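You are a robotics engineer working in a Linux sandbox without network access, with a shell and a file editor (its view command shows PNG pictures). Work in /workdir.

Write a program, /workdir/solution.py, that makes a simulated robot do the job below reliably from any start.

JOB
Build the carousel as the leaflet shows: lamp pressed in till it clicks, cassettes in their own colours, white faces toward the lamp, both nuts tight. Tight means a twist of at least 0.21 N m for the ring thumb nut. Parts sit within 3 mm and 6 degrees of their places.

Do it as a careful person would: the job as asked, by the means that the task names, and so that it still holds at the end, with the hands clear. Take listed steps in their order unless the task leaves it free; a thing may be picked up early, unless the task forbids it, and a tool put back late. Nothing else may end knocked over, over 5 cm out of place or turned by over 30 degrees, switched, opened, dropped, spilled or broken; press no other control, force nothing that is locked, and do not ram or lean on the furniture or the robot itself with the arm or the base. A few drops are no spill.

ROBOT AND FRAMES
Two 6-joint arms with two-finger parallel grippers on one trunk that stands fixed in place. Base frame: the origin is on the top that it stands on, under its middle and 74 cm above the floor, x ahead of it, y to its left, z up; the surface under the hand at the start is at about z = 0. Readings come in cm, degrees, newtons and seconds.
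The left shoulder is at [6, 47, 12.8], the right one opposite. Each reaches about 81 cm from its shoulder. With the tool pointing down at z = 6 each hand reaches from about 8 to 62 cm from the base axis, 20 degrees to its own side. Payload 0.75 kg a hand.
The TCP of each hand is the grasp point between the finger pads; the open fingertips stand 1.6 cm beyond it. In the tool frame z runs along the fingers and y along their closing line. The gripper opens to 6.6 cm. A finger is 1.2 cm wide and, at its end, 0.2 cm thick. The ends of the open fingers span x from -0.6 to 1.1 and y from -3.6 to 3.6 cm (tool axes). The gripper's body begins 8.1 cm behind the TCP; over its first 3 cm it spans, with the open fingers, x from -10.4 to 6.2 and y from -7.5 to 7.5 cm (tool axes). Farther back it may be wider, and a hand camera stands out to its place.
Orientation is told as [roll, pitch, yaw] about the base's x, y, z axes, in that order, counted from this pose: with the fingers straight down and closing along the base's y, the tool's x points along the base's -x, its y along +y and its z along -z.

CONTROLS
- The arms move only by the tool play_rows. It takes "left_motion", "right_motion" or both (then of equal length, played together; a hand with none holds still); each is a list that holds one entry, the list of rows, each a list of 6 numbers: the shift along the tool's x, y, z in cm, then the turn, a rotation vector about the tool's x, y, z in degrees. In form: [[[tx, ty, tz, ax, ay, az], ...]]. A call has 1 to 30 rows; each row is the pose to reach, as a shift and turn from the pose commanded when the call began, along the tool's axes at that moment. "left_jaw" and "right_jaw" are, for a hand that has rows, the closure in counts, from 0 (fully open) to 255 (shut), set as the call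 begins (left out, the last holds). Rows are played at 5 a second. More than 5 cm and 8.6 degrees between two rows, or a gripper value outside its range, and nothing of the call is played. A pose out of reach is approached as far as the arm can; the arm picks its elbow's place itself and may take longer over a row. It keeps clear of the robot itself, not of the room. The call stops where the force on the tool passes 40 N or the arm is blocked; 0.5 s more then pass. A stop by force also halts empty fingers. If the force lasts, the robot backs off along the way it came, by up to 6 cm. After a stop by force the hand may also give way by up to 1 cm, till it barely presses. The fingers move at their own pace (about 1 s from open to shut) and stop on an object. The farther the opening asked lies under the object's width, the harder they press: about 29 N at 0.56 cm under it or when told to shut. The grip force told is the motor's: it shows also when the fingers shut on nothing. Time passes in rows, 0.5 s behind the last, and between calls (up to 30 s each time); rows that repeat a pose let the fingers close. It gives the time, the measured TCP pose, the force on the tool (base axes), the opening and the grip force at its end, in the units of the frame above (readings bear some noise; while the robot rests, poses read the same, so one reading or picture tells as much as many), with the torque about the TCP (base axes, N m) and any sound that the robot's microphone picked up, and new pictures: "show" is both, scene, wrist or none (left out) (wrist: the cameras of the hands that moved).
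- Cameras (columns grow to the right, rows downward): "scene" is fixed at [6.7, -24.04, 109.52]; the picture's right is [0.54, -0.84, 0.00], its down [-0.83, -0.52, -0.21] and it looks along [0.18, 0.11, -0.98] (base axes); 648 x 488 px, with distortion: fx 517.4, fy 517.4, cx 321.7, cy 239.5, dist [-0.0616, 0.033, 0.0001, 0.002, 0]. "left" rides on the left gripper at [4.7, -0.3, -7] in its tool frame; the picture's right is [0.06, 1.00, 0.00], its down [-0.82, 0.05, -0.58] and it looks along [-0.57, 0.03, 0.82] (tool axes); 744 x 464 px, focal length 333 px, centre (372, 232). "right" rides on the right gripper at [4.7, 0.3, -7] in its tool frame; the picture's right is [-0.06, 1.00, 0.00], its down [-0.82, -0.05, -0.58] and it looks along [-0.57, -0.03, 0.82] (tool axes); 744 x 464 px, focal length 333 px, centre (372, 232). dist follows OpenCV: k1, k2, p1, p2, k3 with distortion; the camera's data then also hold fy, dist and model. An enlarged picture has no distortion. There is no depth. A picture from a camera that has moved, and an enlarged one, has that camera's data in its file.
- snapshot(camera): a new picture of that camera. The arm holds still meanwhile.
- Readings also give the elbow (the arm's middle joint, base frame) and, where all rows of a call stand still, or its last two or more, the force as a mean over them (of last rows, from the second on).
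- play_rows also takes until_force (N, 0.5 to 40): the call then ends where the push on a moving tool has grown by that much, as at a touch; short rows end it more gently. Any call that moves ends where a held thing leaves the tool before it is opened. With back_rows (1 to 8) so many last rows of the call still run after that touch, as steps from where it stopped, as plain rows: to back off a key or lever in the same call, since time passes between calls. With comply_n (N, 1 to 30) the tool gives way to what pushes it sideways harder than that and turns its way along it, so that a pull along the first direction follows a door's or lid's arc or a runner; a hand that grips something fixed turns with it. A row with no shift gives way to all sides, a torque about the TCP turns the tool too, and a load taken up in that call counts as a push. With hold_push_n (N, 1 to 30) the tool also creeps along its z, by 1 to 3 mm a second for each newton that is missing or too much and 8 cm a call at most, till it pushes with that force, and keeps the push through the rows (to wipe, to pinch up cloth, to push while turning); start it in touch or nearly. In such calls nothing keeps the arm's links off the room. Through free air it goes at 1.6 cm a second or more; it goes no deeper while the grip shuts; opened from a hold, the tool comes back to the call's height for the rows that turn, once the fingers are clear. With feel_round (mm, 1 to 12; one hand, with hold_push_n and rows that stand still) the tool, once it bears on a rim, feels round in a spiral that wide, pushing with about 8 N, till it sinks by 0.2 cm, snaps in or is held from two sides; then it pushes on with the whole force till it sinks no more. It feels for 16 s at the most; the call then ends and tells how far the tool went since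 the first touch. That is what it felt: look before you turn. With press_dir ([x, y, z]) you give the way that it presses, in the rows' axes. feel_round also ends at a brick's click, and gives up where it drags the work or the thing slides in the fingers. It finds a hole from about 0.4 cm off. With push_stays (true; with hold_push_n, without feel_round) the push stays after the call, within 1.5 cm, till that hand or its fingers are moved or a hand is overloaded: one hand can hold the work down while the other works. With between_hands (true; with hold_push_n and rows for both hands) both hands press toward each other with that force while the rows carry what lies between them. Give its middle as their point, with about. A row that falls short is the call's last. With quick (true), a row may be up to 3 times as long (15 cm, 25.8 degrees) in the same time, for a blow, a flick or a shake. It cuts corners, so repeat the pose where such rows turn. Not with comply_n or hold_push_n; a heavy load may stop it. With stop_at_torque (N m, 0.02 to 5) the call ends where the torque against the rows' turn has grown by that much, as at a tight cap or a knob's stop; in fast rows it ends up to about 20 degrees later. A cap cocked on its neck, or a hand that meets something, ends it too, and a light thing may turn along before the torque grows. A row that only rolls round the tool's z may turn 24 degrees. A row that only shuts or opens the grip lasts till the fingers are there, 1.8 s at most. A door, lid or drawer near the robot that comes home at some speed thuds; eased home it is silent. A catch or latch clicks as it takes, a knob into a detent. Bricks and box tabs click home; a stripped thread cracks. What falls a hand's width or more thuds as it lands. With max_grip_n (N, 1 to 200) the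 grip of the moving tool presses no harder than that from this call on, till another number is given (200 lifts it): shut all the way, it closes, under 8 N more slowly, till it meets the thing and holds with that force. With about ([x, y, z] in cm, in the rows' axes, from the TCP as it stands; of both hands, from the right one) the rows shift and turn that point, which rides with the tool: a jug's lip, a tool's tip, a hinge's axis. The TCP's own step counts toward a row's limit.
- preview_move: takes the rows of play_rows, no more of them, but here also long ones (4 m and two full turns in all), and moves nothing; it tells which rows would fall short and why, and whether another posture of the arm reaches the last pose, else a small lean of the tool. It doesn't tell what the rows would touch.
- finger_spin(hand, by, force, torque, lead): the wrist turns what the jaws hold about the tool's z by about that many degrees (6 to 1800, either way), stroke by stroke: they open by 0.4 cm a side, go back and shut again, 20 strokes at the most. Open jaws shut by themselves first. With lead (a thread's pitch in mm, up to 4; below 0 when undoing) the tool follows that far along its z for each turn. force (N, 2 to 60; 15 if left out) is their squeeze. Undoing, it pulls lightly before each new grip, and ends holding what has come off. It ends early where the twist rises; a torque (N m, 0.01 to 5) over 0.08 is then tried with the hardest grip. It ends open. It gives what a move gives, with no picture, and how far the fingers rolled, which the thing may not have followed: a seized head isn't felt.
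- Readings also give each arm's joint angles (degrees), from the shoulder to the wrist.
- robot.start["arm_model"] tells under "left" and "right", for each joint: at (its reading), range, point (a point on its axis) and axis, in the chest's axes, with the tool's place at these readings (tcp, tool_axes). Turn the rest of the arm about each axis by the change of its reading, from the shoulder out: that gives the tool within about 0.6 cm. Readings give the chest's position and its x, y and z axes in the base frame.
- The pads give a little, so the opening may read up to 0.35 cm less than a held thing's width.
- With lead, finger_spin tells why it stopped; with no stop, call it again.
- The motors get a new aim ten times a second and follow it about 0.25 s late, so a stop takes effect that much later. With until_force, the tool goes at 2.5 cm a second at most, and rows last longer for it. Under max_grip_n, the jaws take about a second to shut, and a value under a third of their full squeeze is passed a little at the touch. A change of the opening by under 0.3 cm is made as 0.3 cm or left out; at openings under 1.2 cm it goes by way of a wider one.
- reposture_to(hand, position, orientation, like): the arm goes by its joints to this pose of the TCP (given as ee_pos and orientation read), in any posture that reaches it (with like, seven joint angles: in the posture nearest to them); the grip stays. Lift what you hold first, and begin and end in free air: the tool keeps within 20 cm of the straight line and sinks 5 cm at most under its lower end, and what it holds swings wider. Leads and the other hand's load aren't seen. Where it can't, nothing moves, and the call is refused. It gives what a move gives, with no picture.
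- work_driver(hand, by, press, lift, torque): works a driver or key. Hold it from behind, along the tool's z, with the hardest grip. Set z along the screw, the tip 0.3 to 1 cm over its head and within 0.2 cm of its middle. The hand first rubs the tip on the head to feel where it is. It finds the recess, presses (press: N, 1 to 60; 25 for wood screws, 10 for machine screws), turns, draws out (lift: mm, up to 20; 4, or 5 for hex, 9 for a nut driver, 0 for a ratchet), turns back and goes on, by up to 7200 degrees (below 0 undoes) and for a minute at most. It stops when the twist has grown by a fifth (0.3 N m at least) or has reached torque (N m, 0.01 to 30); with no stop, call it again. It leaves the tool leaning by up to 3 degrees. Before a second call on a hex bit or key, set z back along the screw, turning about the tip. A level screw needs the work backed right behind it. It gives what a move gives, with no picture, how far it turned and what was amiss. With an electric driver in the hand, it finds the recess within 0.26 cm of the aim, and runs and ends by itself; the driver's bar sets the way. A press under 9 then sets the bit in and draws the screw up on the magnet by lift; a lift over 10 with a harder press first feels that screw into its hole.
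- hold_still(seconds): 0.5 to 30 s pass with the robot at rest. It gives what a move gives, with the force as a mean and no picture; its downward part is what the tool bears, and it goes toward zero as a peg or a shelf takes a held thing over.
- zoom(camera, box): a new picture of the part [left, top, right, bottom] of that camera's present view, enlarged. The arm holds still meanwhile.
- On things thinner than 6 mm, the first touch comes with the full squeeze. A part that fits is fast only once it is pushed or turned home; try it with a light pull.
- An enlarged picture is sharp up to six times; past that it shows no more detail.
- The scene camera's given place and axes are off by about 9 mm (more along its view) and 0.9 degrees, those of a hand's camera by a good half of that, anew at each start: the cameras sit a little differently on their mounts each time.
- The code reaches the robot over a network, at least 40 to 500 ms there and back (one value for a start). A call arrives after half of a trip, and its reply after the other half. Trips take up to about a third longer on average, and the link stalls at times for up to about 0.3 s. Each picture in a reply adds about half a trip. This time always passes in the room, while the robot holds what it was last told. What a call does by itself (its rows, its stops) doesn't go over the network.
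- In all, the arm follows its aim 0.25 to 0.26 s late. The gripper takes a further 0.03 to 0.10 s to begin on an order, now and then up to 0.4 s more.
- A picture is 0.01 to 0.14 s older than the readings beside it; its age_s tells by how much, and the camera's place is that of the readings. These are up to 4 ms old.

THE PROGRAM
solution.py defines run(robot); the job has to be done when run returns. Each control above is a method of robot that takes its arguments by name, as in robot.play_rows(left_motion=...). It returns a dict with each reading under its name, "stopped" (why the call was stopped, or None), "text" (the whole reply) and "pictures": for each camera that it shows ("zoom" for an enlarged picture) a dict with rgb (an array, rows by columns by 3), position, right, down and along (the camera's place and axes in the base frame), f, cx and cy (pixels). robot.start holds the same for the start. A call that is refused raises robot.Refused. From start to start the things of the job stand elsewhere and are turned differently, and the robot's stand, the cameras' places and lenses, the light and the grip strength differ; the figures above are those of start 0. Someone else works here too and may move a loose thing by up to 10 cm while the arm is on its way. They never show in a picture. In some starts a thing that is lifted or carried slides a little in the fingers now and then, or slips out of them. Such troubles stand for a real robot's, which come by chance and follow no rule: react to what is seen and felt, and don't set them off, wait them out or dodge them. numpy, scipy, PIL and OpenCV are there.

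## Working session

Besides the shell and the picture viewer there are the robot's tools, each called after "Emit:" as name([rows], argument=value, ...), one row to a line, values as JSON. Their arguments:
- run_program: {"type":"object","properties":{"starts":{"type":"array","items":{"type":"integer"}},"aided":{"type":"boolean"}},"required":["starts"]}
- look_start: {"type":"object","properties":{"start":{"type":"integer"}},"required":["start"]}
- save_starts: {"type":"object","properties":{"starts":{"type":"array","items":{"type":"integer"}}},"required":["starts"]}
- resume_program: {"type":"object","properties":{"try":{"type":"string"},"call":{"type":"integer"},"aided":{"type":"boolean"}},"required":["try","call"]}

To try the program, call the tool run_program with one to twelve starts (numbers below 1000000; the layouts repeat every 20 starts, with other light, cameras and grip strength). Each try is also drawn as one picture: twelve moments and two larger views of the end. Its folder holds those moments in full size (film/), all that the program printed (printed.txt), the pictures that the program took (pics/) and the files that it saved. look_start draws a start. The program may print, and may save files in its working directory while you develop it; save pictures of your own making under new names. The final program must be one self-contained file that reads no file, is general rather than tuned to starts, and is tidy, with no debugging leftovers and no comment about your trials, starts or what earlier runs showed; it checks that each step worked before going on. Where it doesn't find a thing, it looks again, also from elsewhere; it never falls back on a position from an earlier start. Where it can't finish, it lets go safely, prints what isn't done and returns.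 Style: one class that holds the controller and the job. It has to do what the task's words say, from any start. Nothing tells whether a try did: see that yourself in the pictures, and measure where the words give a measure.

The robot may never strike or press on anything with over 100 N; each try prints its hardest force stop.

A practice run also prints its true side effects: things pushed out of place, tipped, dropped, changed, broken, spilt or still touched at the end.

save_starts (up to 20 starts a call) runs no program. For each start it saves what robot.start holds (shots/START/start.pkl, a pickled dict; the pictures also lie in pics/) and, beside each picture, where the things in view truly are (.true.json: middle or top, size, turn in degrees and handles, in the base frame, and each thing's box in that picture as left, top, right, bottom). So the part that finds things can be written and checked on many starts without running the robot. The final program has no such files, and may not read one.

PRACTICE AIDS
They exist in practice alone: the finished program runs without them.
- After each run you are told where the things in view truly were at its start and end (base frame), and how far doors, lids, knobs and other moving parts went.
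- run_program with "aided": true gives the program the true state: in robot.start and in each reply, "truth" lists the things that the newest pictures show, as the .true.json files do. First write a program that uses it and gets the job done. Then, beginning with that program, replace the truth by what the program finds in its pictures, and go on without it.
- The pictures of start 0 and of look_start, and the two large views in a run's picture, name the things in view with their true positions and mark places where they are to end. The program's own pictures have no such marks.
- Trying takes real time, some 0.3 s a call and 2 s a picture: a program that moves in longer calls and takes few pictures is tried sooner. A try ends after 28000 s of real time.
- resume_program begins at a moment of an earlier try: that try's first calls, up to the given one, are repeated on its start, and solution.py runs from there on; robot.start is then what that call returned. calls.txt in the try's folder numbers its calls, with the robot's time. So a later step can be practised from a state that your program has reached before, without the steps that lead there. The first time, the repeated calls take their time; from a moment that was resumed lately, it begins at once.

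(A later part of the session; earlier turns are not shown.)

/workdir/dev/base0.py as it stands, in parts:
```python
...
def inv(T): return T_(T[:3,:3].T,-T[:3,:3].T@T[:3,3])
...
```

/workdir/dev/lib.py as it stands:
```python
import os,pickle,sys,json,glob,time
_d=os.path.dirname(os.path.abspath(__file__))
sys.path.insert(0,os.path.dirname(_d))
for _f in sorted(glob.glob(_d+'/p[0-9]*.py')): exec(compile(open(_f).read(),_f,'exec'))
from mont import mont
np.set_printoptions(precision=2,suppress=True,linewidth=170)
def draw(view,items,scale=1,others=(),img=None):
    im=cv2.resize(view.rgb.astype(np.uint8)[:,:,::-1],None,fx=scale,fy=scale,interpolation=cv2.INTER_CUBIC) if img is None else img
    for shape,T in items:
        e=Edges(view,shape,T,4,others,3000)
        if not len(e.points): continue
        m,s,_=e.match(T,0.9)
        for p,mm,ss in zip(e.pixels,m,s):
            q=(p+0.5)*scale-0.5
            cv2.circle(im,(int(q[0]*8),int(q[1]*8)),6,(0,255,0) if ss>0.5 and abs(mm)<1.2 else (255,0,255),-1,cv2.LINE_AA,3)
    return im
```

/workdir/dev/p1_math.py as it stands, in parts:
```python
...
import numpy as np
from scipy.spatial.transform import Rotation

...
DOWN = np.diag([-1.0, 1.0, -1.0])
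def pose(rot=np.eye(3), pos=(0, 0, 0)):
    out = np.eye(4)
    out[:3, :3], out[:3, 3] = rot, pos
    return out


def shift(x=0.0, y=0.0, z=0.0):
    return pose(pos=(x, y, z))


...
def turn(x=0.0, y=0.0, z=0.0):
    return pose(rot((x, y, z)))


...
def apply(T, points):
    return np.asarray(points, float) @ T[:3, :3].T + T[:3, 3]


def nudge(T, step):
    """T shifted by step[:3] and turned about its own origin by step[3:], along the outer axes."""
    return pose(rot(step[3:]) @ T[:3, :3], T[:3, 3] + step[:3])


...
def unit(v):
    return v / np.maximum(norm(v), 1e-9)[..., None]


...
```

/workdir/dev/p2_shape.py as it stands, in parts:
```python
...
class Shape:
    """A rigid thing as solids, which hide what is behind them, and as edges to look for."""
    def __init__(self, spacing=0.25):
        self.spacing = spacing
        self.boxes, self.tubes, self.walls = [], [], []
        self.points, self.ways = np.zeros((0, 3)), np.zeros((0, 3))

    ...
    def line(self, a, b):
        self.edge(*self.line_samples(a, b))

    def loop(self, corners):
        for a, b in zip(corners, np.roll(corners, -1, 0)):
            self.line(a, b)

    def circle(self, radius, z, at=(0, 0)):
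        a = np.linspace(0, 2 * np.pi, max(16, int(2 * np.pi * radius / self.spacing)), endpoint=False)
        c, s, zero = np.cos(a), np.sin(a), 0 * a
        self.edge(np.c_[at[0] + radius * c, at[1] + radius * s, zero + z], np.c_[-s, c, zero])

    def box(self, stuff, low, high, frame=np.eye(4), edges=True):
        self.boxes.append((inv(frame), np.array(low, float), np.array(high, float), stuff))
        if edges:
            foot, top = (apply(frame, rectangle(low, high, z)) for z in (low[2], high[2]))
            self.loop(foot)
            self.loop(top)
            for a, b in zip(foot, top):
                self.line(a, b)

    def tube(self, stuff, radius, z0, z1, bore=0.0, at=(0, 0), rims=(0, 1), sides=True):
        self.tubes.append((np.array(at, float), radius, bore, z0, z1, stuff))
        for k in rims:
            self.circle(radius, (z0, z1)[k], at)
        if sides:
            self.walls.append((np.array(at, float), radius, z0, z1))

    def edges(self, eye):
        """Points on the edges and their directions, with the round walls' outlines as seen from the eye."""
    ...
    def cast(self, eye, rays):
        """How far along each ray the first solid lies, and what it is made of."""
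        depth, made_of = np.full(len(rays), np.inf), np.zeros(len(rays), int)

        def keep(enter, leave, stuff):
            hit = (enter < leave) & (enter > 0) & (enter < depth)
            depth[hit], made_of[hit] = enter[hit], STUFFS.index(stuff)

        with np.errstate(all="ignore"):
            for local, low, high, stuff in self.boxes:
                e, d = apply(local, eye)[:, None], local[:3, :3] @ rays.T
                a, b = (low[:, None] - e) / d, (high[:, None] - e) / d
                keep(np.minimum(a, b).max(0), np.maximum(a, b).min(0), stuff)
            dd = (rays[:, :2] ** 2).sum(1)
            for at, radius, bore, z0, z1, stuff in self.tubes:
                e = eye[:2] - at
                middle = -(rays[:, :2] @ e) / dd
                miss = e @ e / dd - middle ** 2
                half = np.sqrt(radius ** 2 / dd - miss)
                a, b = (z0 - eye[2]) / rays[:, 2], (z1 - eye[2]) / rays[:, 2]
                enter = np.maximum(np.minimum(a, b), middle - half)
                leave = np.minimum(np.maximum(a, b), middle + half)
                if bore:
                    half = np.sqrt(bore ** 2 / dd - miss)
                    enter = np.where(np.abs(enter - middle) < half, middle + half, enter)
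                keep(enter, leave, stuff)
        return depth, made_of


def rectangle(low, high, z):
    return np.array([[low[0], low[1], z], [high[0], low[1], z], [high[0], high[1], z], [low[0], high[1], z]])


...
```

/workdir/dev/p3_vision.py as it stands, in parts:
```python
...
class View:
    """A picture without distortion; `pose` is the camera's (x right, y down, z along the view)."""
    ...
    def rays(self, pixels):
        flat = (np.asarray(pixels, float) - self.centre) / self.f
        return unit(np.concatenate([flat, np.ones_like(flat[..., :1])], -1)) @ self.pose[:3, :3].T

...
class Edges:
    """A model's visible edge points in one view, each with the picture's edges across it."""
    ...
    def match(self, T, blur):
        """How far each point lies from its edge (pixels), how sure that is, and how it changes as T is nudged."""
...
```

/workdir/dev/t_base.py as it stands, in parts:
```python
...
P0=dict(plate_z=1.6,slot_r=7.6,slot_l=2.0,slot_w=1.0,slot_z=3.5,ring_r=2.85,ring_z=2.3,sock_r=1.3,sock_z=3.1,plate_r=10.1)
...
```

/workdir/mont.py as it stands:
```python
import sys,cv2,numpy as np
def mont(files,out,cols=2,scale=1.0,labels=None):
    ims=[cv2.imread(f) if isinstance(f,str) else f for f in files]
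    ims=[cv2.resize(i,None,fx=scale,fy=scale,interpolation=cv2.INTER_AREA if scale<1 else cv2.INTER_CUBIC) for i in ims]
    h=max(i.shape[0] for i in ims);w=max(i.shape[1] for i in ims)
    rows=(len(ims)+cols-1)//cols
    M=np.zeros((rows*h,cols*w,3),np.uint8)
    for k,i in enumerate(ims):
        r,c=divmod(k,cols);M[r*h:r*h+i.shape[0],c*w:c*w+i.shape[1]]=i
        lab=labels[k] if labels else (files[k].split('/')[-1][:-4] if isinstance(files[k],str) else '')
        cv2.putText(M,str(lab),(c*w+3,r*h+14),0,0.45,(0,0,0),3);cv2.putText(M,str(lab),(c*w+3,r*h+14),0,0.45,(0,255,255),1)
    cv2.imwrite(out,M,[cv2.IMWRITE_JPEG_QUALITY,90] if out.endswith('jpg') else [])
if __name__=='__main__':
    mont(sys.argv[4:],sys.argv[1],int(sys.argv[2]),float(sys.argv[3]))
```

View /workdir/v/a.jpg

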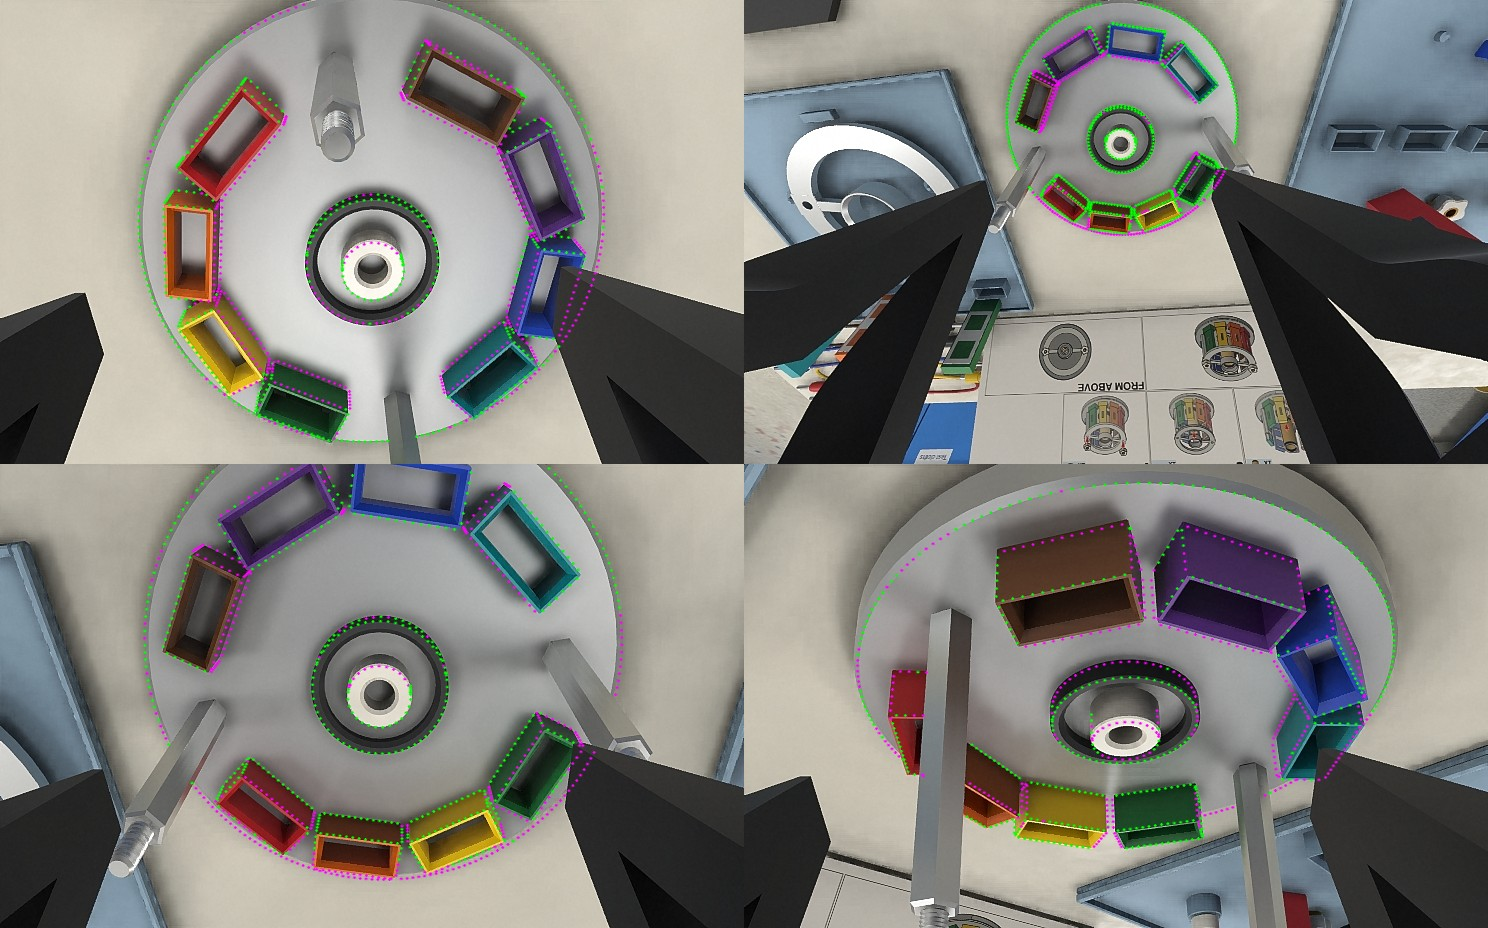

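```bash
cd /workdir; cat > dev/ba.py <<'E'
from lib import *
def ba(make,P,free,obs,blurs=(3,3,2,2,1.5,1.5,1,1,1,1),spread=(3,3,3,6,6,6),verbose=True,pri=0.3):
    """obs: list of [views,T,others]; refine P[free] and the poses"""
    P=dict(P);P0=dict(P);n=len(free)
    for blur in blurs:
        S=make(P);Sd=[make({**P,k:P[k]+1e-5}) for k in free]
        H=np.eye(n)/pri**2;g=np.array([P0[k]-P[k] for k in free])/pri**2;back=[];qs=[]
        for ob in obs:
            views,T=ob[0],ob[1];Js=[];ms=[];ws=[]
            for v in views:
                e=Edges(v,S,T,3*blur+1,ob[2] if len(ob)>2 else (),3000)
                if not len(e.points): continue
                m,s,J=e.match(T,blur);eye=apply(inv(T),v.pose[:3,3]);A=S.edges(eye)[0]
                from scipy.spatial import cKDTree
                idx=cKDTree(A).query(e.points)[1]
                D=[]
                for sd,k in zip(Sd,free):
                    B=sd.edges(eye)[0]
                    if len(B)!=len(A): B=make({**P,k:P[k]-1e-5}).edges(eye)[0];d=(A-B)[idx]/1e-5
                    else: d=(B-A)[idx]/1e-5
                    D.append(((d@T[:3,:3].T)*J[:,:3]).sum(1))
                Js.append(np.c_[J,np.array(D).T]);ms.append(m);ws.append(s/blur**2);qs.append(np.mean(s*(abs(m)<1.2)))
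            J=np.concatenate(Js);m=np.concatenate(ms);w=np.concatenate(ws)
            F=J.T@(J*w[:,None]);b=J.T@(w*m);sp=np.array(ob[3] if len(ob)>3 else spread,float);Ai=np.linalg.inv(F[:6,:6]+np.diag(1/sp**2))
            H+=F[6:,6:]-F[6:,:6]@Ai@F[:6,6:];g+=b[6:]-F[6:,:6]@Ai@b[:6];back.append((Ai,F[:6,6:],b[:6]))
        d=np.linalg.solve(H,g)
        for k,x in zip(free,d): P[k]+=x
        for ob,(Ai,B,b) in zip(obs,back): ob[1]=nudge(ob[1],Ai@(b-B@d))
    sd=np.sqrt(np.diag(np.linalg.inv(H)))
    if verbose: print('q',round(np.mean(qs),2),' '.join('%s=%.3f(%.3f)'%(k,P[k],s) for k,s in zip(free,sd)))
    return P
E
cat > dev/t_base2.py <<'E'
from ba import *
import t_base
o=t_base.o
def base(P):
    s=Shape(0.3)
    s.tube('grey',P['plate_r'],0,P['plate_z'],rims=(1,),sides=False)
    for c,a in SLOT_ANGLES.items():
        F=turn(z=np.sign(a)*(90+(abs(a)-90)*P['ang']))@shift(P['slot_r'])
        s.box(c,(-P['slot_w'],-P['slot_l'],P['plate_z']),(P['slot_w'],P['slot_l'],P['slot_z']),F)
    s.tube('black',P['ring_r'],P['plate_z'],P['ring_z'],bore=2.35,rims=(0,),sides=False)
    s.circle(P['ring_r'],P['ring_z'])
    s.circle(P['ring_i'],P['plate_z'])
    s.tube('white',P['sock_r'],P['plate_z'],P['sock_z'],bore=P['sock_i'],rims=(1,));s.circle(P['sock_i'],P['sock_iz'])
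    for x in(-P['post_x'],P['post_x']):
        s.tube('grey',P['post_r']*0.85,1.6,P['post_z'],at=(x,0),rims=(),sides=False)
        s.tube('grey',P['stud_r'],P['post_z'],P['stud_z']-0.1,at=(x,0),rims=(),sides=True)
        s.circle(P['tip_r'],P['stud_z'],(x,0))
        h=[np.array([x+P['post_r']*np.cos(a),P['post_r']*np.sin(a)]) for a in np.radians(np.arange(6)*60+P['hex']*10)]
        for p in h: s.line([*p,P['plate_z']],[*p,P['post_z']])
        s.loop(np.array([[*p,P['post_z']] for p in h]))
    return s
if __name__=='__main__':
    P=dict(t_base.P0,ang=1.0,ring_i=2.38,sock_i=0.53,sock_iz=3.0,post_x=7.6,post_r=0.58,post_z=12.2,stud_r=0.4,stud_z=14.4,tip_r=0.33,hex=0,slot_w=0.92,slot_l=1.93)
    obs=[[[View(o[i]['pic'])],T] for i,T in pickle.load(open('dev/base_res.pkl','rb'))]
    ids=[i for i,T in pickle.load(open('dev/base_res.pkl','rb'))]
    P=ba(base,P,['slot_r','slot_w','slot_l','slot_z','ang','ring_r','ring_z','ring_i','sock_r','sock_z'],obs,blurs=(4,4,3,3,3,2,2,2,1.5,1.5,1,1))
    free=[k for k in P if k not in('plate_r','plate_z')]
    P=ba(base,P,free,obs,blurs=(4,4,3,3,3,2,2,2,1.5,1.5,1,1,1,1))
    pickle.dump((P,[(i,ob[1]) for i,ob in zip(ids,obs)]),open('dev/base_res2.pkl','wb'))
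    S=base(P);mont([draw(ob[0][0],[(S,ob[1])],1.3) for i,ob in zip(ids,obs) if i in(10,31,13,35)],'v/a.jpg',2)
E
python3 dev/t_base2.py
```

```text
q 0.65 slot_r=7.719(0.001) slot_w=0.943(0.001) slot_l=1.972(0.001) slot_z=3.647(0.002) ang=0.999(0.000) ring_r=2.914(0.001) ring_z=2.425(0.004) ring_i=2.410(0.011) sock_r=1.356(0.002) sock_z=3.004(0.005)
q 0.77 slot_r=7.750(0.001) slot_l=1.984(0.001) slot_w=0.954(0.001) slot_z=3.616(0.002) ring_r=2.929(0.001) ring_z=2.393(0.004) sock_r=1.362(0.002) sock_z=2.975(0.005) ang=1.000(0.000) ring_i=2.429(0.066) sock_i=0.775(0.003) sock_iz=3.081(0.007) post_x=7.753(0.001) post_r=0.767(0.001) post_z=11.952(0.006) stud_r=0.392(0.002) stud_z=14.193(0.005) tip_r=0.313(0.002) hex=-0.018(0.007)
```

View /workdir/v/a.jpg

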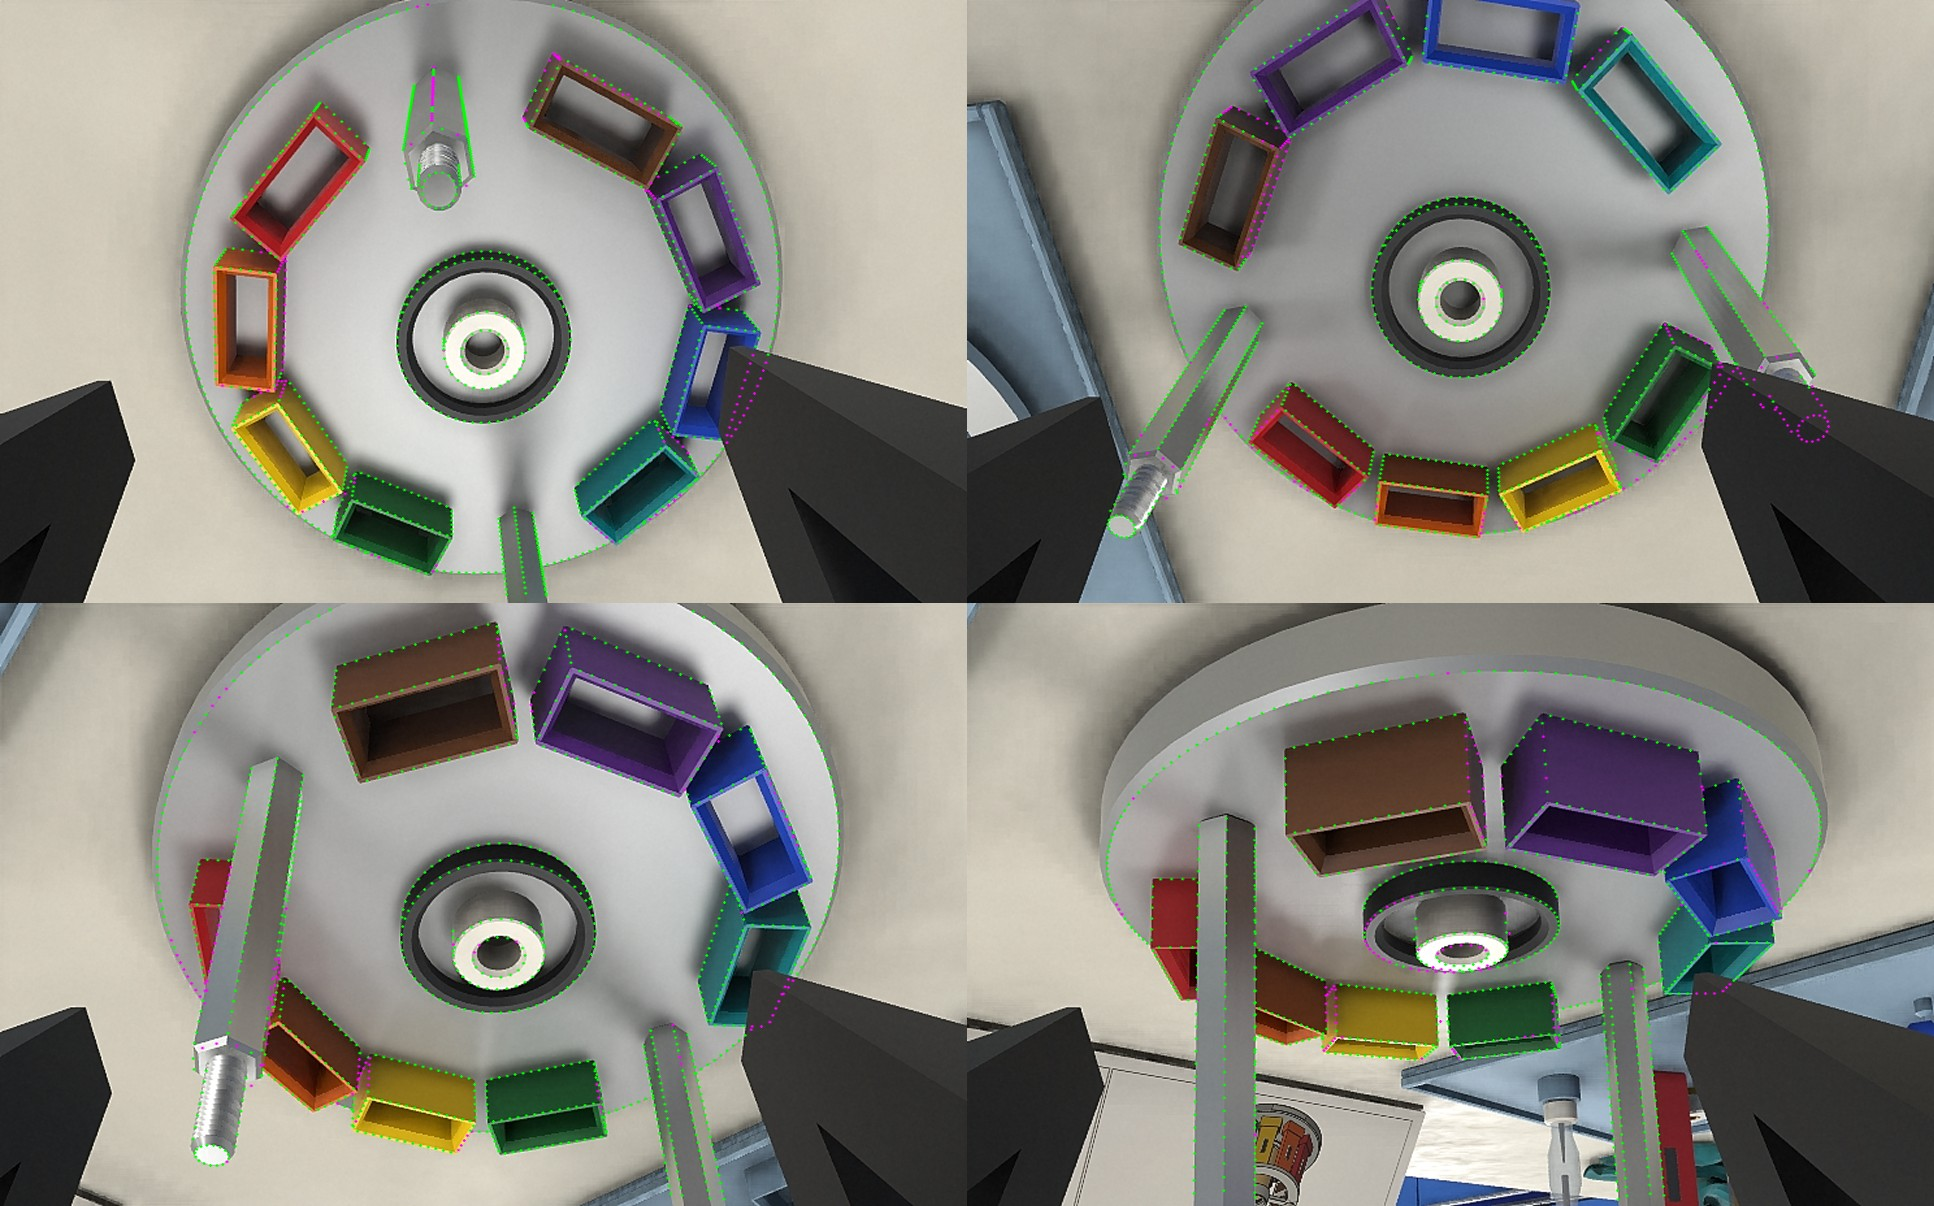

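```bash
cd /workdir; cat > dev/t_base3.py <<'E'
from ba import *
import t_base
o=t_base.o
def base(P):
    s=Shape(0.3);z=2.0
    s.tube('grey',P['plate_r'],P['foot'],P['cham'],rims=(0,1),sides=False);s.circle(P['top_r'],z)
    for c,a in SLOT_ANGLES.items():
        F=turn(z=a)@shift(7.6);w,l,iw,il=P['slot_w'],P['slot_l'],P['in_w'],P['in_l']
        s.box(c,(-w,-l,z),(-iw,l,P['slot_z']-.1),F,False);s.box(c,(iw,-l,z),(w,l,P['slot_z']-.1),F,False)
        s.box(c,(-w,-l,z),(w,-il,P['slot_z']-.1),F,False);s.box(c,(-w,il,z),(w,l,P['slot_z']-.1),F,False)
        f,t=[apply(F,rectangle((-w,-l),(w,l),zz)) for zz in(z,P['slot_z'])];s.loop(f);s.loop(t)
        for p,q in zip(f,t): s.line(p,q)
        s.loop(apply(F,rectangle((-iw,-il),(iw,il),z)))
        s.loop(apply(F,rectangle((-iw,-il),(iw,il),P['in_z'])))
    s.tube('black',P['ring_r'],z,P['ring_z'],bore=P['ring_i'],rims=(0,1),sides=False)
    s.circle(P['ring_i'],z);s.circle(P['ring_i'],P['ring_iz'])
    s.tube('white',P['sock_r'],z,P['sock_z'],bore=P['sock_i'],rims=(1,));s.circle(P['sock_i'],P['sock_iz'])
    for x in(-7.6,7.6):
        s.tube('grey',P['post_r']*0.85,z,P['post_z'],at=(x,0),rims=(),sides=False)
        s.tube('grey',P['stud_r'],P['post_z'],P['stud_z']-0.1,at=(x,0),rims=(),sides=True)
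        s.circle(P['tip_r'],P['stud_z'],(x,0))
        h=[np.array([x+P['post_r']*np.cos(a),P['post_r']*np.sin(a)]) for a in np.radians(np.arange(6)*60)]
        for p in h: s.line([*p,z],[*p,P['post_z']])
        s.loop(np.array([[*p,P['post_z']] for p in h]))
    return s
if __name__=='__main__':
    P=dict(plate_r=10.1,foot=0.3,cham=1.8,top_r=9.9,slot_w=0.935,slot_l=1.945,in_w=0.65,in_l=1.65,in_z=3.6,slot_z=3.98,ring_r=2.87,ring_z=2.78,ring_i=2.36,ring_iz=2.5,sock_r=1.335,sock_z=3.38,sock_i=0.56,sock_iz=3.25,post_r=0.752,post_z=12.15,stud_r=0.39,stud_z=14.35,tip_r=0.31)
    res=pickle.load(open('dev/base_res2.pkl','rb'))[1];obs=[];ids=[i for i,T in res]
    for i,T in res:
        v=View(o[i]['pic']);e=v.pose[:3,3];p=apply(T,[0,0,1.6]);p=e+(p-e)*7.6/7.75
        obs.append([[v],pose(T[:3,:3],p)@shift(z=-2)])
    P=ba(base,P,list(P),obs,blurs=(2,2,2,2,1.5,1.5,1.5,1,1,1,1,1,1))
    pickle.dump((P,[(i,ob[1]) for i,ob in zip(ids,obs)]),open('dev/base_res3.pkl','wb'))
    S=base(P);mont([draw(ob[0][0],[(S,ob[1])],1.3) for i,ob in zip(ids,obs) if i in(10,33)],'v/a.jpg',2)
    W=t_base.W
    for i,ob in zip(ids,obs):
        x=o[i];E=W@inv(ob[1])   # true = E @ read
        if x['tag']=='base': print(i,np.array(x['q'])[[0,1,3,4,5,6]],'tcp err',gap(E@x['pose'],x['pose']))
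E
python3 dev/t_base3.py
```

```text
Traceback (most recent call last):
  File "/workdir/dev/t_base3.py", line 32, in <module>
    P=ba(base,P,list(P),obs,blurs=(2,2,2,2,1.5,1.5,1.5,1,1,1,1,1,1))
  File "/workdir/dev/ba.py", line 19, in ba
    if len(B)!=len(A): B=make({**P,k:P[k]-1e-5}).edges(eye)[0];d=(A-B)[idx]/1e-5
                                                                  ~^~
ValueError: operands could not be broadcast together with shapes (2606,3) (2618,3) 
```

View /workdir/v/a.jpg

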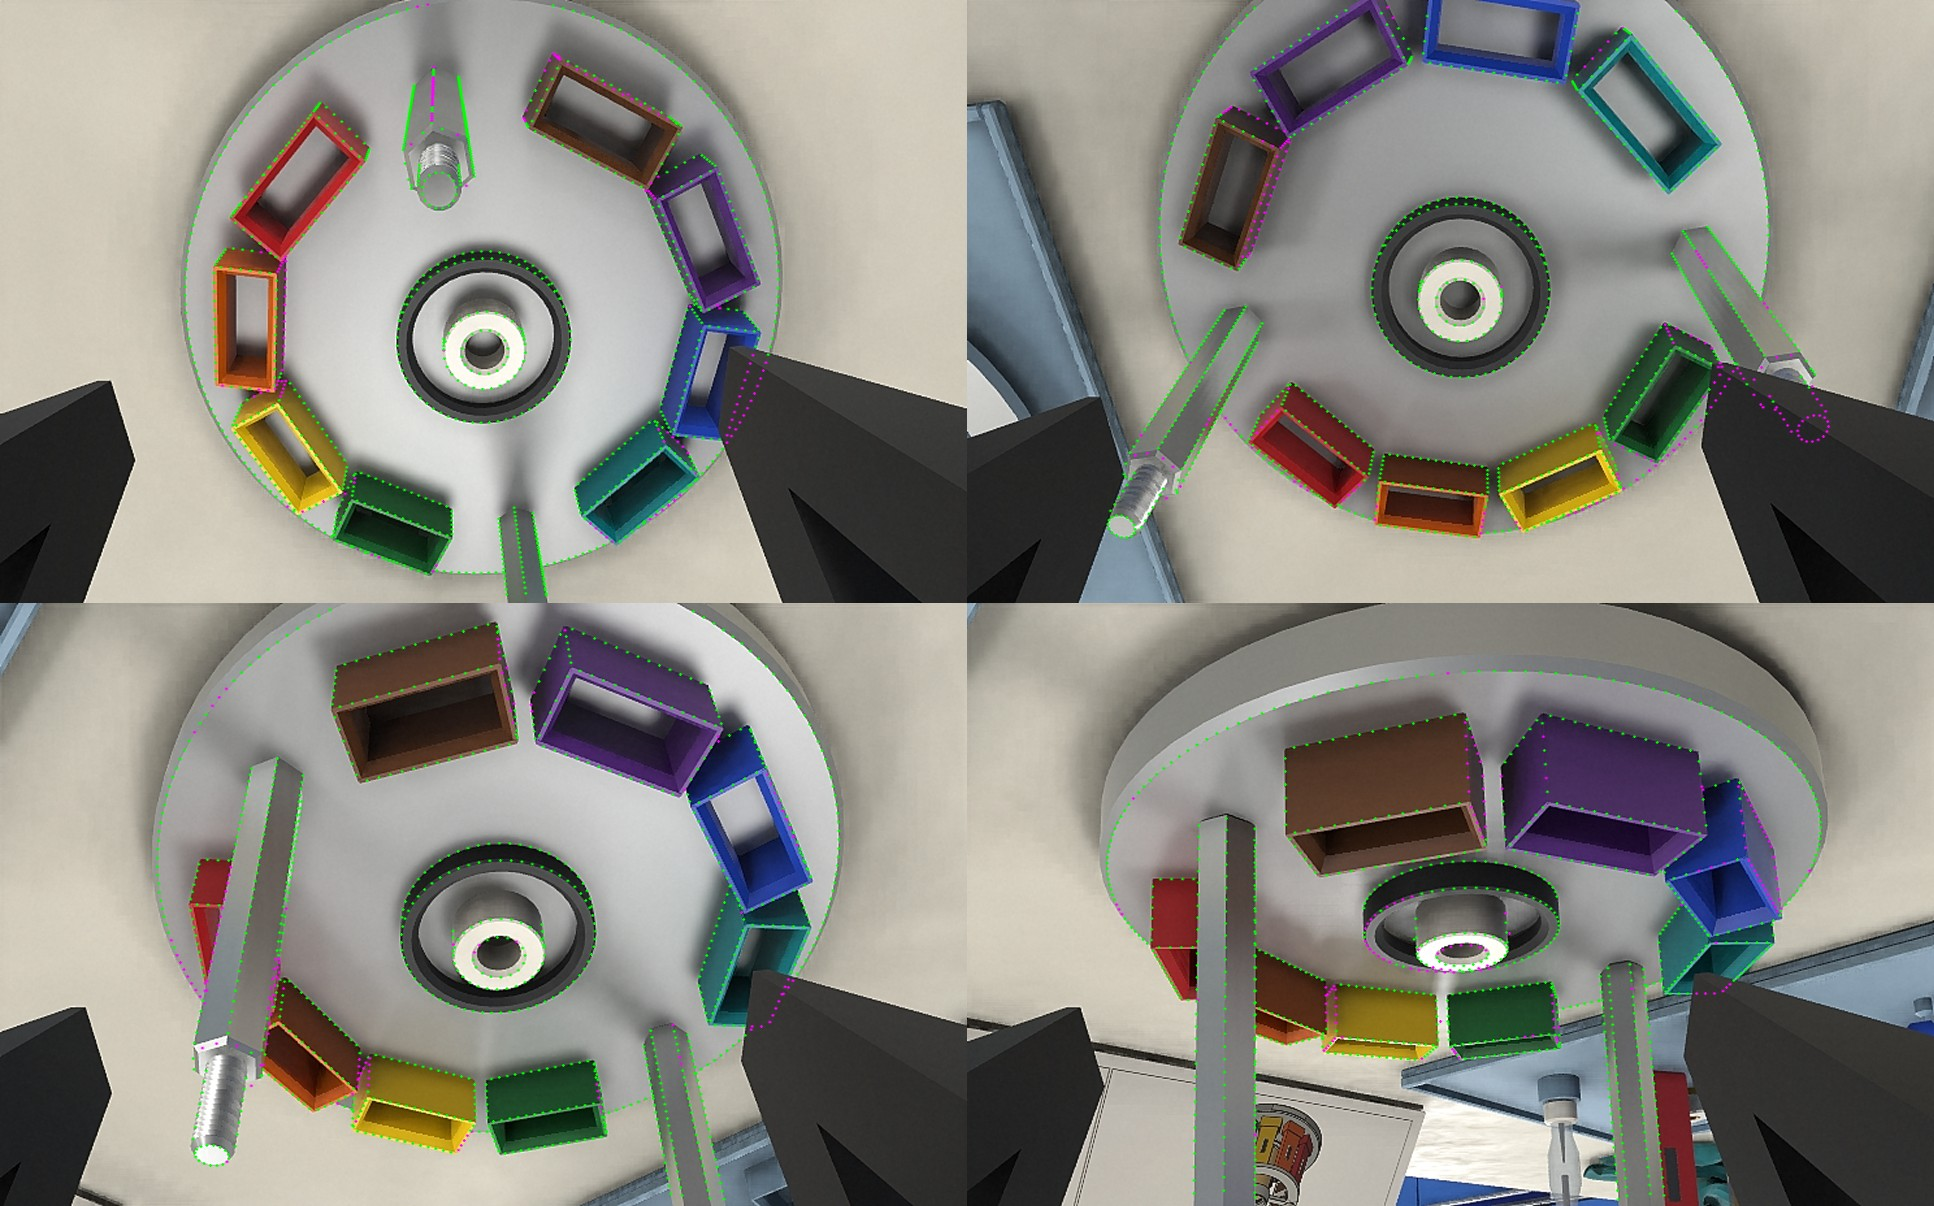

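```bash
cd /workdir; rm -f v/a.jpg; sed -i 's/Shape(0.3);z=2.0/Shape(0.3017);z=2.0/' dev/t_base3.py; python3 dev/t_base3.py
```

```text
q 0.75 plate_r=10.088(0.001) foot=0.472(0.005) cham=1.762(0.003) top_r=9.904(0.001) slot_w=0.937(0.001) slot_l=1.945(0.001) in_w=0.644(0.001) in_l=1.641(0.002) in_z=3.658(0.003) slot_z=3.967(0.002) ring_r=2.873(0.001) ring_z=2.767(0.004) ring_i=2.412(0.002) ring_iz=2.481(0.007) sock_r=1.335(0.002) sock_z=3.342(0.005) sock_i=0.729(0.003) sock_iz=3.480(0.007) post_r=0.752(0.001) post_z=12.033(0.006) stud_r=0.387(0.002) stud_z=14.352(0.005) tip_r=0.303(0.002)
9 [ 41.3 -11.1 100.9   0.7  91.7 -45.8] tcp err [-0.22 -0.47  0.26 -1.93 -0.1  -0.12]
11 [ 50.6 -12.8 103.1   0.8  91.4   8.7] tcp err [-0.12 -0.07  0.25 -1.69 -0.13 -0.14]
12 [58.5 -8.6 98.1  0.8 91.4 61.3] tcp err [ 0.25  0.19  0.28 -1.42 -0.29 -0.17]
14 [ 59.2   0.9  87.3   0.9  92.5 107.3] tcp err [ 0.49  0.22  0.2  -1.32 -0.77 -0.19]
15 [ 54.8   8.7  77.7   0.9  94.4 147.8] tcp err [ 0.75 -0.01  0.2  -1.49 -0.82 -0.21]
17 [ 59.3   2.5  87.1   1.   92.4 107.8] tcp err [ 0.53  0.23  0.2  -1.32 -0.74 -0.18]
18 [58.5 -7.1 97.6  1.  91.4 61.6] tcp err [ 0.23  0.21  0.25 -1.39 -0.34 -0.18]
20 [ 50.7 -12.6 103.    0.9  91.4   9. ] tcp err [-0.13 -0.09  0.27 -1.69 -0.16 -0.13]
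21 [ 41.6 -11.1 100.9   0.8  91.3 -45.3] tcp err [-0.23 -0.48  0.24 -1.91 -0.09 -0.11]
23 [ 38.5  -2.2  91.5   0.7  91.8 -93.4] tcp err [-0.05 -0.69  0.2  -1.99 -0.22 -0.16]
24 [  41.4    6.6   80.6    0.8   93.6 -135. ] tcp err [ 0.4  -0.74  0.19 -1.77 -0.38 -0.21]
26 [  46.3   10.6   75.2    0.7   95.1 -165.3] tcp err [ 0.61 -0.49  0.24 -1.69 -0.76 -0.21]
27 [  41.7    8.4   80.     0.8   94.  -135.5] tcp err [ 0.38 -0.69  0.21 -1.85 -0.49 -0.17]
29 [ 41.4  -9.7 100.4   0.8  91.4 -45.8] tcp err [-0.23 -0.49  0.26 -1.92 -0.08 -0.11]
30 [ 51.5 -40.3 131.3  -0.4  70.3   4.8] tcp err [-0.1  -0.16  0.03 -1.59  0.06  0.05]
32 [ 59.6 -61.7 150.8  -7.6  57.7  15. ] tcp err [-0.05 -0.1  -0.08 -1.37 -0.19 -0.08]
34 [ 73.5 -70.5 163.8 -24.2  48.4  37.1] tcp err [ 0.03  0.02 -0.01 -0.98 -0.56 -0.17]
36 [ 93.8 -12.7 121.1 -29.8  77.4 104.5] tcp err [ 0.41  0.47  0.38 -0.26 -1.23 -0.01]
38 [ 49.1  -0.7  88.6   1.2 102.9   2.1] tcp err [-0.14 -0.13  0.35 -1.75 -0.14 -0.14]
40 [ 49.5 -16.3  91.9   1.  106.    2.9] tcp err [-0.18 -0.19  0.21 -1.62 -0.07 -0.49]
42 [ 49.5 -14.3 103.1   1.   91.6   2.9] tcp err [-0.16 -0.14  0.26 -1.69 -0.12 -0.15]
```

```bash
cd /workdir
cat > dev/p4_arm.py <<'E'


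# ---------------------------------------------------------------- the arms

JOINTS = [0, 1, 3, 4, 5, 6]


class Chain:
    """An arm's kinematics, from the model that the robot tells."""

    def __init__(self, model, chest):
        self.zero = np.array(model["at"], float)[JOINTS]
        self.limits = np.array(model["range"], float)[JOINTS]
        self.points = apply(chest, np.array(model["point"])[JOINTS])
        self.axes = unit(np.array(model["axis"], float)[JOINTS]) @ chest[:3, :3].T
        self.home = chest @ pose(Rotation.from_matrix(np.transpose(model["tool_axes"])).as_matrix(), model["tcp"])
        self.shoulder = self.points[1]

    def forward(self, q):
        """The tool's pose, how each joint nudges it (per degree), and the joints' places."""
        T, axes, points = np.eye(4), [], []
        for axis, point, angle in zip(self.axes, self.points, q - self.zero):
            axes.append(T[:3, :3] @ axis)
            points.append(apply(T, point))
            R = rot(axis * angle)
            T = T @ pose(R, point - R @ point)
        T, axes, points = T @ self.home, np.array(axes), np.array(points)
        return T, np.c_[np.radians(np.cross(axes, T[:3, 3] - points)), axes].T, points
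E
cat > dev/t_cal.py <<'E'
from lib import *
import t_base
o=t_base.o;W=t_base.W
st=pickle.load(open('shots/11/start.pkl','rb'))
ch=Chain(st['arm_model']['right'],pose(np.transpose(st['chest axes']),st['chest position']))
res=pickle.load(open('dev/base_res3.pkl','rb'))[1]
rows=[]
for i,T in res:
    x=o[i]
    if x['tag'] not in('base','base_z'): continue
    q=np.array(x['q'])[JOINTS];F,J,pts=ch.forward(q);P=x['pose'];cam=View(x['pic']).pose
    if i<13: print('fk',gap(F,P),'cam in tool',(inv(P)@cam)[:3].ravel())
    e=gap(W@inv(T)@P,P)
    R=P[:3,:3];M=np.zeros((6,6));M[:3,:3]=R;M[3:,3:]=R
    Wc=np.zeros((6,3));Wc[0,0]=Wc[1,1]=1;Wc[5,2]=1;Wc[:3,2]=np.radians(np.cross([0,0,1],P[:3,3]-W[:3,3]))
    # gravity lever of hand, forearm about each joint
    def lever(c): return np.array([np.cross(c-pts[j],[0,0,-1])@J[3:,j] for j in range(6)])
    tau=lever(apply(P,[-1,0,-11]))*1.0;tau[:3]+=0.6*lever((pts[2]+pts[4])/2)[:3];tau[:2]+=0.8*lever((pts[1]+pts[2])/2)[:2]
    rows.append((i,e,J,M,Wc,tau))
def solve(f,name):
    A=np.concatenate([f(*r[2:]) for r in rows]);b=np.concatenate([r[1] for r in rows]);w=np.tile([20,20,20,10,10,10],len(rows))
    x=np.linalg.solve((A.T*w**2)@A+np.eye(A.shape[1]),(A.T*w**2)@b);r=(b-A@x).reshape(-1,6)
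    print(name,x,'rms',np.sqrt((r**2).mean(0)).round(3));return r
solve(lambda J,M,Wc,tau:np.c_[J,M],'off+cam')
solve(lambda J,M,Wc,tau:np.c_[J,M,Wc],'off+cam+W')
r=solve(lambda J,M,Wc,tau:np.c_[J,M,Wc,(J*tau/30)[:,1:5]],'off+cam+W+sag')
print(np.c_[[x[0] for x in rows],r][::3])
E
python3 dev/t_cal.py
```

```text
fk [-0.03  0.02 -0.03 -0.    0.06 -0.04] cam in tool [-0.06 -0.82 -0.57  4.76  1.   -0.05 -0.03  0.3  -0.   -0.58  0.82 -6.89]
fk [-0.03  0.02 -0.03 -0.    0.06 -0.04] cam in tool [-0.06 -0.82 -0.57  4.76  1.   -0.05 -0.03  0.3  -0.   -0.58  0.82 -6.9 ]
fk [ 0.    0.01 -0.01 -0.02  0.06 -0.04] cam in tool [-0.06 -0.82 -0.57  4.75  1.   -0.05 -0.03  0.24 -0.   -0.57  0.82 -6.91]
fk [ 0.03 -0.   -0.03 -0.01  0.09 -0.04] cam in tool [-0.06 -0.82 -0.57  4.71  1.   -0.05 -0.03  0.27 -0.   -0.57  0.82 -6.9 ]
off+cam [ 0.19  0.5  -0.78 -1.41  1.21  0.15  0.17  0.41 -0.05 -0.21  0.28  0.19] rms [0.07 0.05 0.11 0.1  0.08 0.05]
off+cam+W [ 0.22 -0.02 -0.12 -1.41  1.11  0.33  0.21  0.47 -0.14 -0.18  0.27  0.31  0.24  0.25  0.28] rms [0.03 0.03 0.03 0.06 0.06 0.03]
off+cam+W+sag [ 0.21 -0.09 -0.07 -1.41  1.11  0.32  0.21  0.46 -0.14 -0.18  0.27  0.3   0.24  0.26  0.26  0.02 -0.01  0.18 -0.  ] rms [0.03 0.03 0.03 0.06 0.06 0.03]
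[[ 9.   -0.   -0.03  0.02  0.05 -0.08  0.01]
 [12.    0.06 -0.01  0.06 -0.04  0.14 -0.03]
 [15.   -0.01  0.03 -0.   -0.12 -0.04  0.01]
 [18.    0.04  0.    0.04  0.    0.1  -0.06]
 [21.   -0.01 -0.04  0.01  0.07 -0.06  0.01]
 [24.    0.03 -0.06 -0.02  0.15  0.07 -0.02]
 [27.   -0.01 -0.02 -0.01  0.08 -0.01 -0.02]
 [30.    0.03 -0.01 -0.01 -0.01  0.12  0.08]
 [33.   -0.03  0.03  0.01 -0.03  0.05 -0.  ]
 [36.    0.04  0.    0.02 -0.    0.06  0.05]
 [39.    0.01  0.01 -0.03 -0.04 -0.   -0.01]
 [42.    0.   -0.02  0.04  0.05  0.01  0.  ]]
```

```bash
cd /workdir; python3 - <<'E'
import re
s=open('dev/p2_shape.py').read()
s=s.replace("self.boxes, self.tubes, self.walls = [], [], []","self.hulls, self.tubes, self.walls = [], [], []")
old=s[s.index("    def box(self"):s.index("    def tube(self")]
new='''    def hull(self, stuff, corners):
        planes = np.unique(ConvexHull(corners).equations.round(6), axis=0)
        self.hulls.append((np.array(corners, float), planes, stuff))

    def prism(self, stuff, foot, top, edges=True):
        self.hull(stuff, np.r_[foot, top])
        if edges:
            self.loop(foot)
            self.loop(top)
            for a, b in zip(foot, top):
                self.line(a, b)

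    def box(self, stuff, low, high, frame=np.eye(4), edges=True):
        self.prism(stuff, *(apply(frame, rectangle(low, high, z)) for z in (low[2], high[2])), edges)

'''
s=s.replace(old,new)
old=s[s.index("            for local, low, high, stuff in self.boxes:"):s.index("            dd = (rays")]
new='''            for _, planes, stuff in self.hulls:
                rate = planes[:, :3] @ rays.T
                t = -(planes[:, :3] @ eye + planes[:, 3])[:, None] / rate
                keep(np.where(rate < 0, t, -np.inf).max(0), np.where(rate >= 0, t, np.inf).min(0), stuff)
'''
s=s.replace(old,new)
open('dev/p2_shape.py','w').write(s)
s=open('dev/p1_math.py').read()
s=s.replace("from scipy.spatial.transform","from scipy.spatial import ConvexHull\nfrom scipy.spatial.transform")
open('dev/p1_math.py','w').write(s)
E
cat > dev/t_fing0.py <<'E'
from lib import *
log=pickle.load(open('runs/003_start0/log.pkl','rb'))
def pic(f):
    d=json.load(open(f[:-4]+'.json'));d['rgb']=cv2.imread(f)[:,:,::-1];return d
fs=sorted(glob.glob('runs/003_start0/pics/[01][09]*_right.png'))[1:]
V=[]
for f,l in zip(fs,log[-9:]):
    r=l[2];P=pose(Rotation.from_euler('xyz',r['right_orientation'],degrees=True).as_matrix()@DOWN,r['right_ee_pos'])
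    v=View(pic(f));v.pose=inv(P)@v.pose;V.append((v,r['right_width']))
if __name__=='__main__':
  for v,w in V[:8:2]:
    m=(v.rgb.max(2)<62).astype(np.uint8);m=cv2.morphologyEx(m,cv2.MORPH_OPEN,np.ones((2,2)));m[:160]=0
    cs=sorted(cv2.findContours(m,cv2.RETR_EXTERNAL,cv2.CHAIN_APPROX_NONE)[0],key=lambda c:-cv2.contourArea(c))[:2]
    print(w,v.pose[:3,3])
    for c in cs: print(cv2.approxPolyDP(c,2.0,True)[:,0].tolist())
E
python3 dev/t_fing0.py
```

```text
6.61 [ 4.68  0.32 -6.93]
[[492, 164], [487, 197], [518, 269], [517, 276], [521, 276], [599, 463], [743, 463], [723, 431], [743, 410], [731, 411], [730, 414], [725, 414], [724, 418], [722, 416], [720, 419], [724, 418], [720, 421], [721, 427], [682, 370], [591, 272], [599, 275], [685, 338], [743, 347], [743, 254], [706, 258], [689, 256], [742, 251], [743, 222], [715, 215], [716, 212], [732, 214], [714, 205], [704, 204], [686, 208], [589, 185], [590, 178], [599, 168], [616, 160], [597, 162], [588, 170], [582, 184], [497, 163]]
[[253, 178], [0, 264], [0, 284], [51, 288], [0, 289], [0, 378], [72, 362], [170, 284], [91, 388], [50, 463], [175, 463], [234, 289], [240, 288], [236, 284], [262, 209]]
3.3 [ 4.7   0.35 -6.92]
[[420, 172], [431, 180], [431, 205], [505, 463], [743, 463], [743, 246], [611, 260], [593, 258], [687, 247], [665, 240], [674, 228], [705, 213], [731, 213], [707, 203], [689, 206], [668, 218], [654, 237], [445, 169], [456, 160], [445, 160], [437, 167], [431, 167], [428, 174], [425, 171]]
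[[312, 175], [303, 176], [108, 256], [82, 270], [76, 269], [77, 266], [58, 267], [62, 273], [59, 277], [139, 279], [152, 282], [117, 284], [52, 282], [48, 279], [0, 281], [0, 397], [25, 398], [27, 395], [26, 405], [21, 402], [15, 407], [24, 408], [26, 411], [27, 441], [0, 444], [0, 463], [124, 463], [85, 427], [89, 405], [96, 395], [111, 385], [187, 359], [191, 360], [165, 403], [142, 463], [260, 463], [317, 206]]
1.6 [ 4.71  0.33 -6.9 ]
[[401, 169], [400, 188], [404, 192], [400, 194], [457, 463], [743, 463], [743, 251], [725, 245], [734, 230], [730, 220], [718, 216], [718, 227], [707, 241], [712, 244], [508, 264], [515, 261], [616, 249], [435, 180], [435, 177], [456, 160], [446, 160], [428, 174], [424, 171], [418, 174], [406, 168]]
[[342, 173], [330, 174], [317, 183], [124, 273], [222, 278], [202, 280], [99, 275], [89, 277], [82, 269], [60, 267], [60, 272], [69, 275], [37, 274], [0, 283], [0, 398], [62, 398], [67, 403], [66, 406], [69, 400], [72, 408], [85, 409], [86, 406], [92, 406], [97, 410], [109, 411], [106, 418], [101, 415], [102, 419], [96, 423], [88, 422], [83, 427], [71, 428], [57, 435], [54, 433], [46, 438], [44, 436], [0, 441], [0, 463], [304, 463], [345, 209]]
0.39 [ 4.72  0.33 -6.89]
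[[379, 170], [380, 203], [393, 281], [398, 296], [396, 298], [400, 296], [402, 302], [398, 310], [405, 352], [407, 344], [404, 338], [407, 330], [430, 463], [743, 463], [743, 315], [724, 291], [690, 263], [719, 250], [730, 233], [730, 223], [718, 216], [718, 224], [713, 234], [701, 245], [689, 251], [669, 253], [661, 249], [665, 237], [677, 224], [706, 212], [728, 212], [710, 203], [694, 204], [675, 212], [659, 226], [654, 235], [653, 245], [658, 249], [645, 247], [599, 253], [591, 250], [584, 254], [444, 267], [566, 251], [414, 184], [407, 178]]
[[363, 172], [359, 170], [352, 176], [341, 179], [335, 185], [187, 262], [154, 263], [157, 266], [176, 265], [177, 267], [170, 271], [240, 275], [85, 273], [78, 268], [79, 266], [60, 267], [61, 275], [75, 275], [50, 286], [26, 304], [16, 304], [23, 306], [4, 327], [0, 327], [0, 401], [14, 401], [17, 404], [22, 401], [23, 404], [28, 404], [33, 398], [34, 402], [38, 403], [41, 399], [47, 401], [48, 398], [51, 401], [60, 395], [61, 400], [69, 398], [75, 404], [78, 397], [80, 400], [77, 404], [80, 401], [83, 404], [90, 399], [90, 406], [95, 404], [99, 408], [109, 405], [110, 409], [116, 407], [117, 410], [121, 410], [119, 413], [121, 411], [126, 417], [115, 421], [112, 418], [108, 424], [101, 424], [99, 429], [94, 425], [84, 432], [77, 431], [55, 438], [3, 445], [4, 447], [0, 448], [0, 463], [326, 463], [327, 457], [328, 463], [336, 463], [343, 407], [341, 394], [344, 395], [342, 384], [344, 380], [346, 382], [343, 373], [347, 371], [344, 362], [340, 367], [343, 371], [338, 371], [342, 343], [342, 355], [345, 355], [348, 363], [366, 204]]
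```

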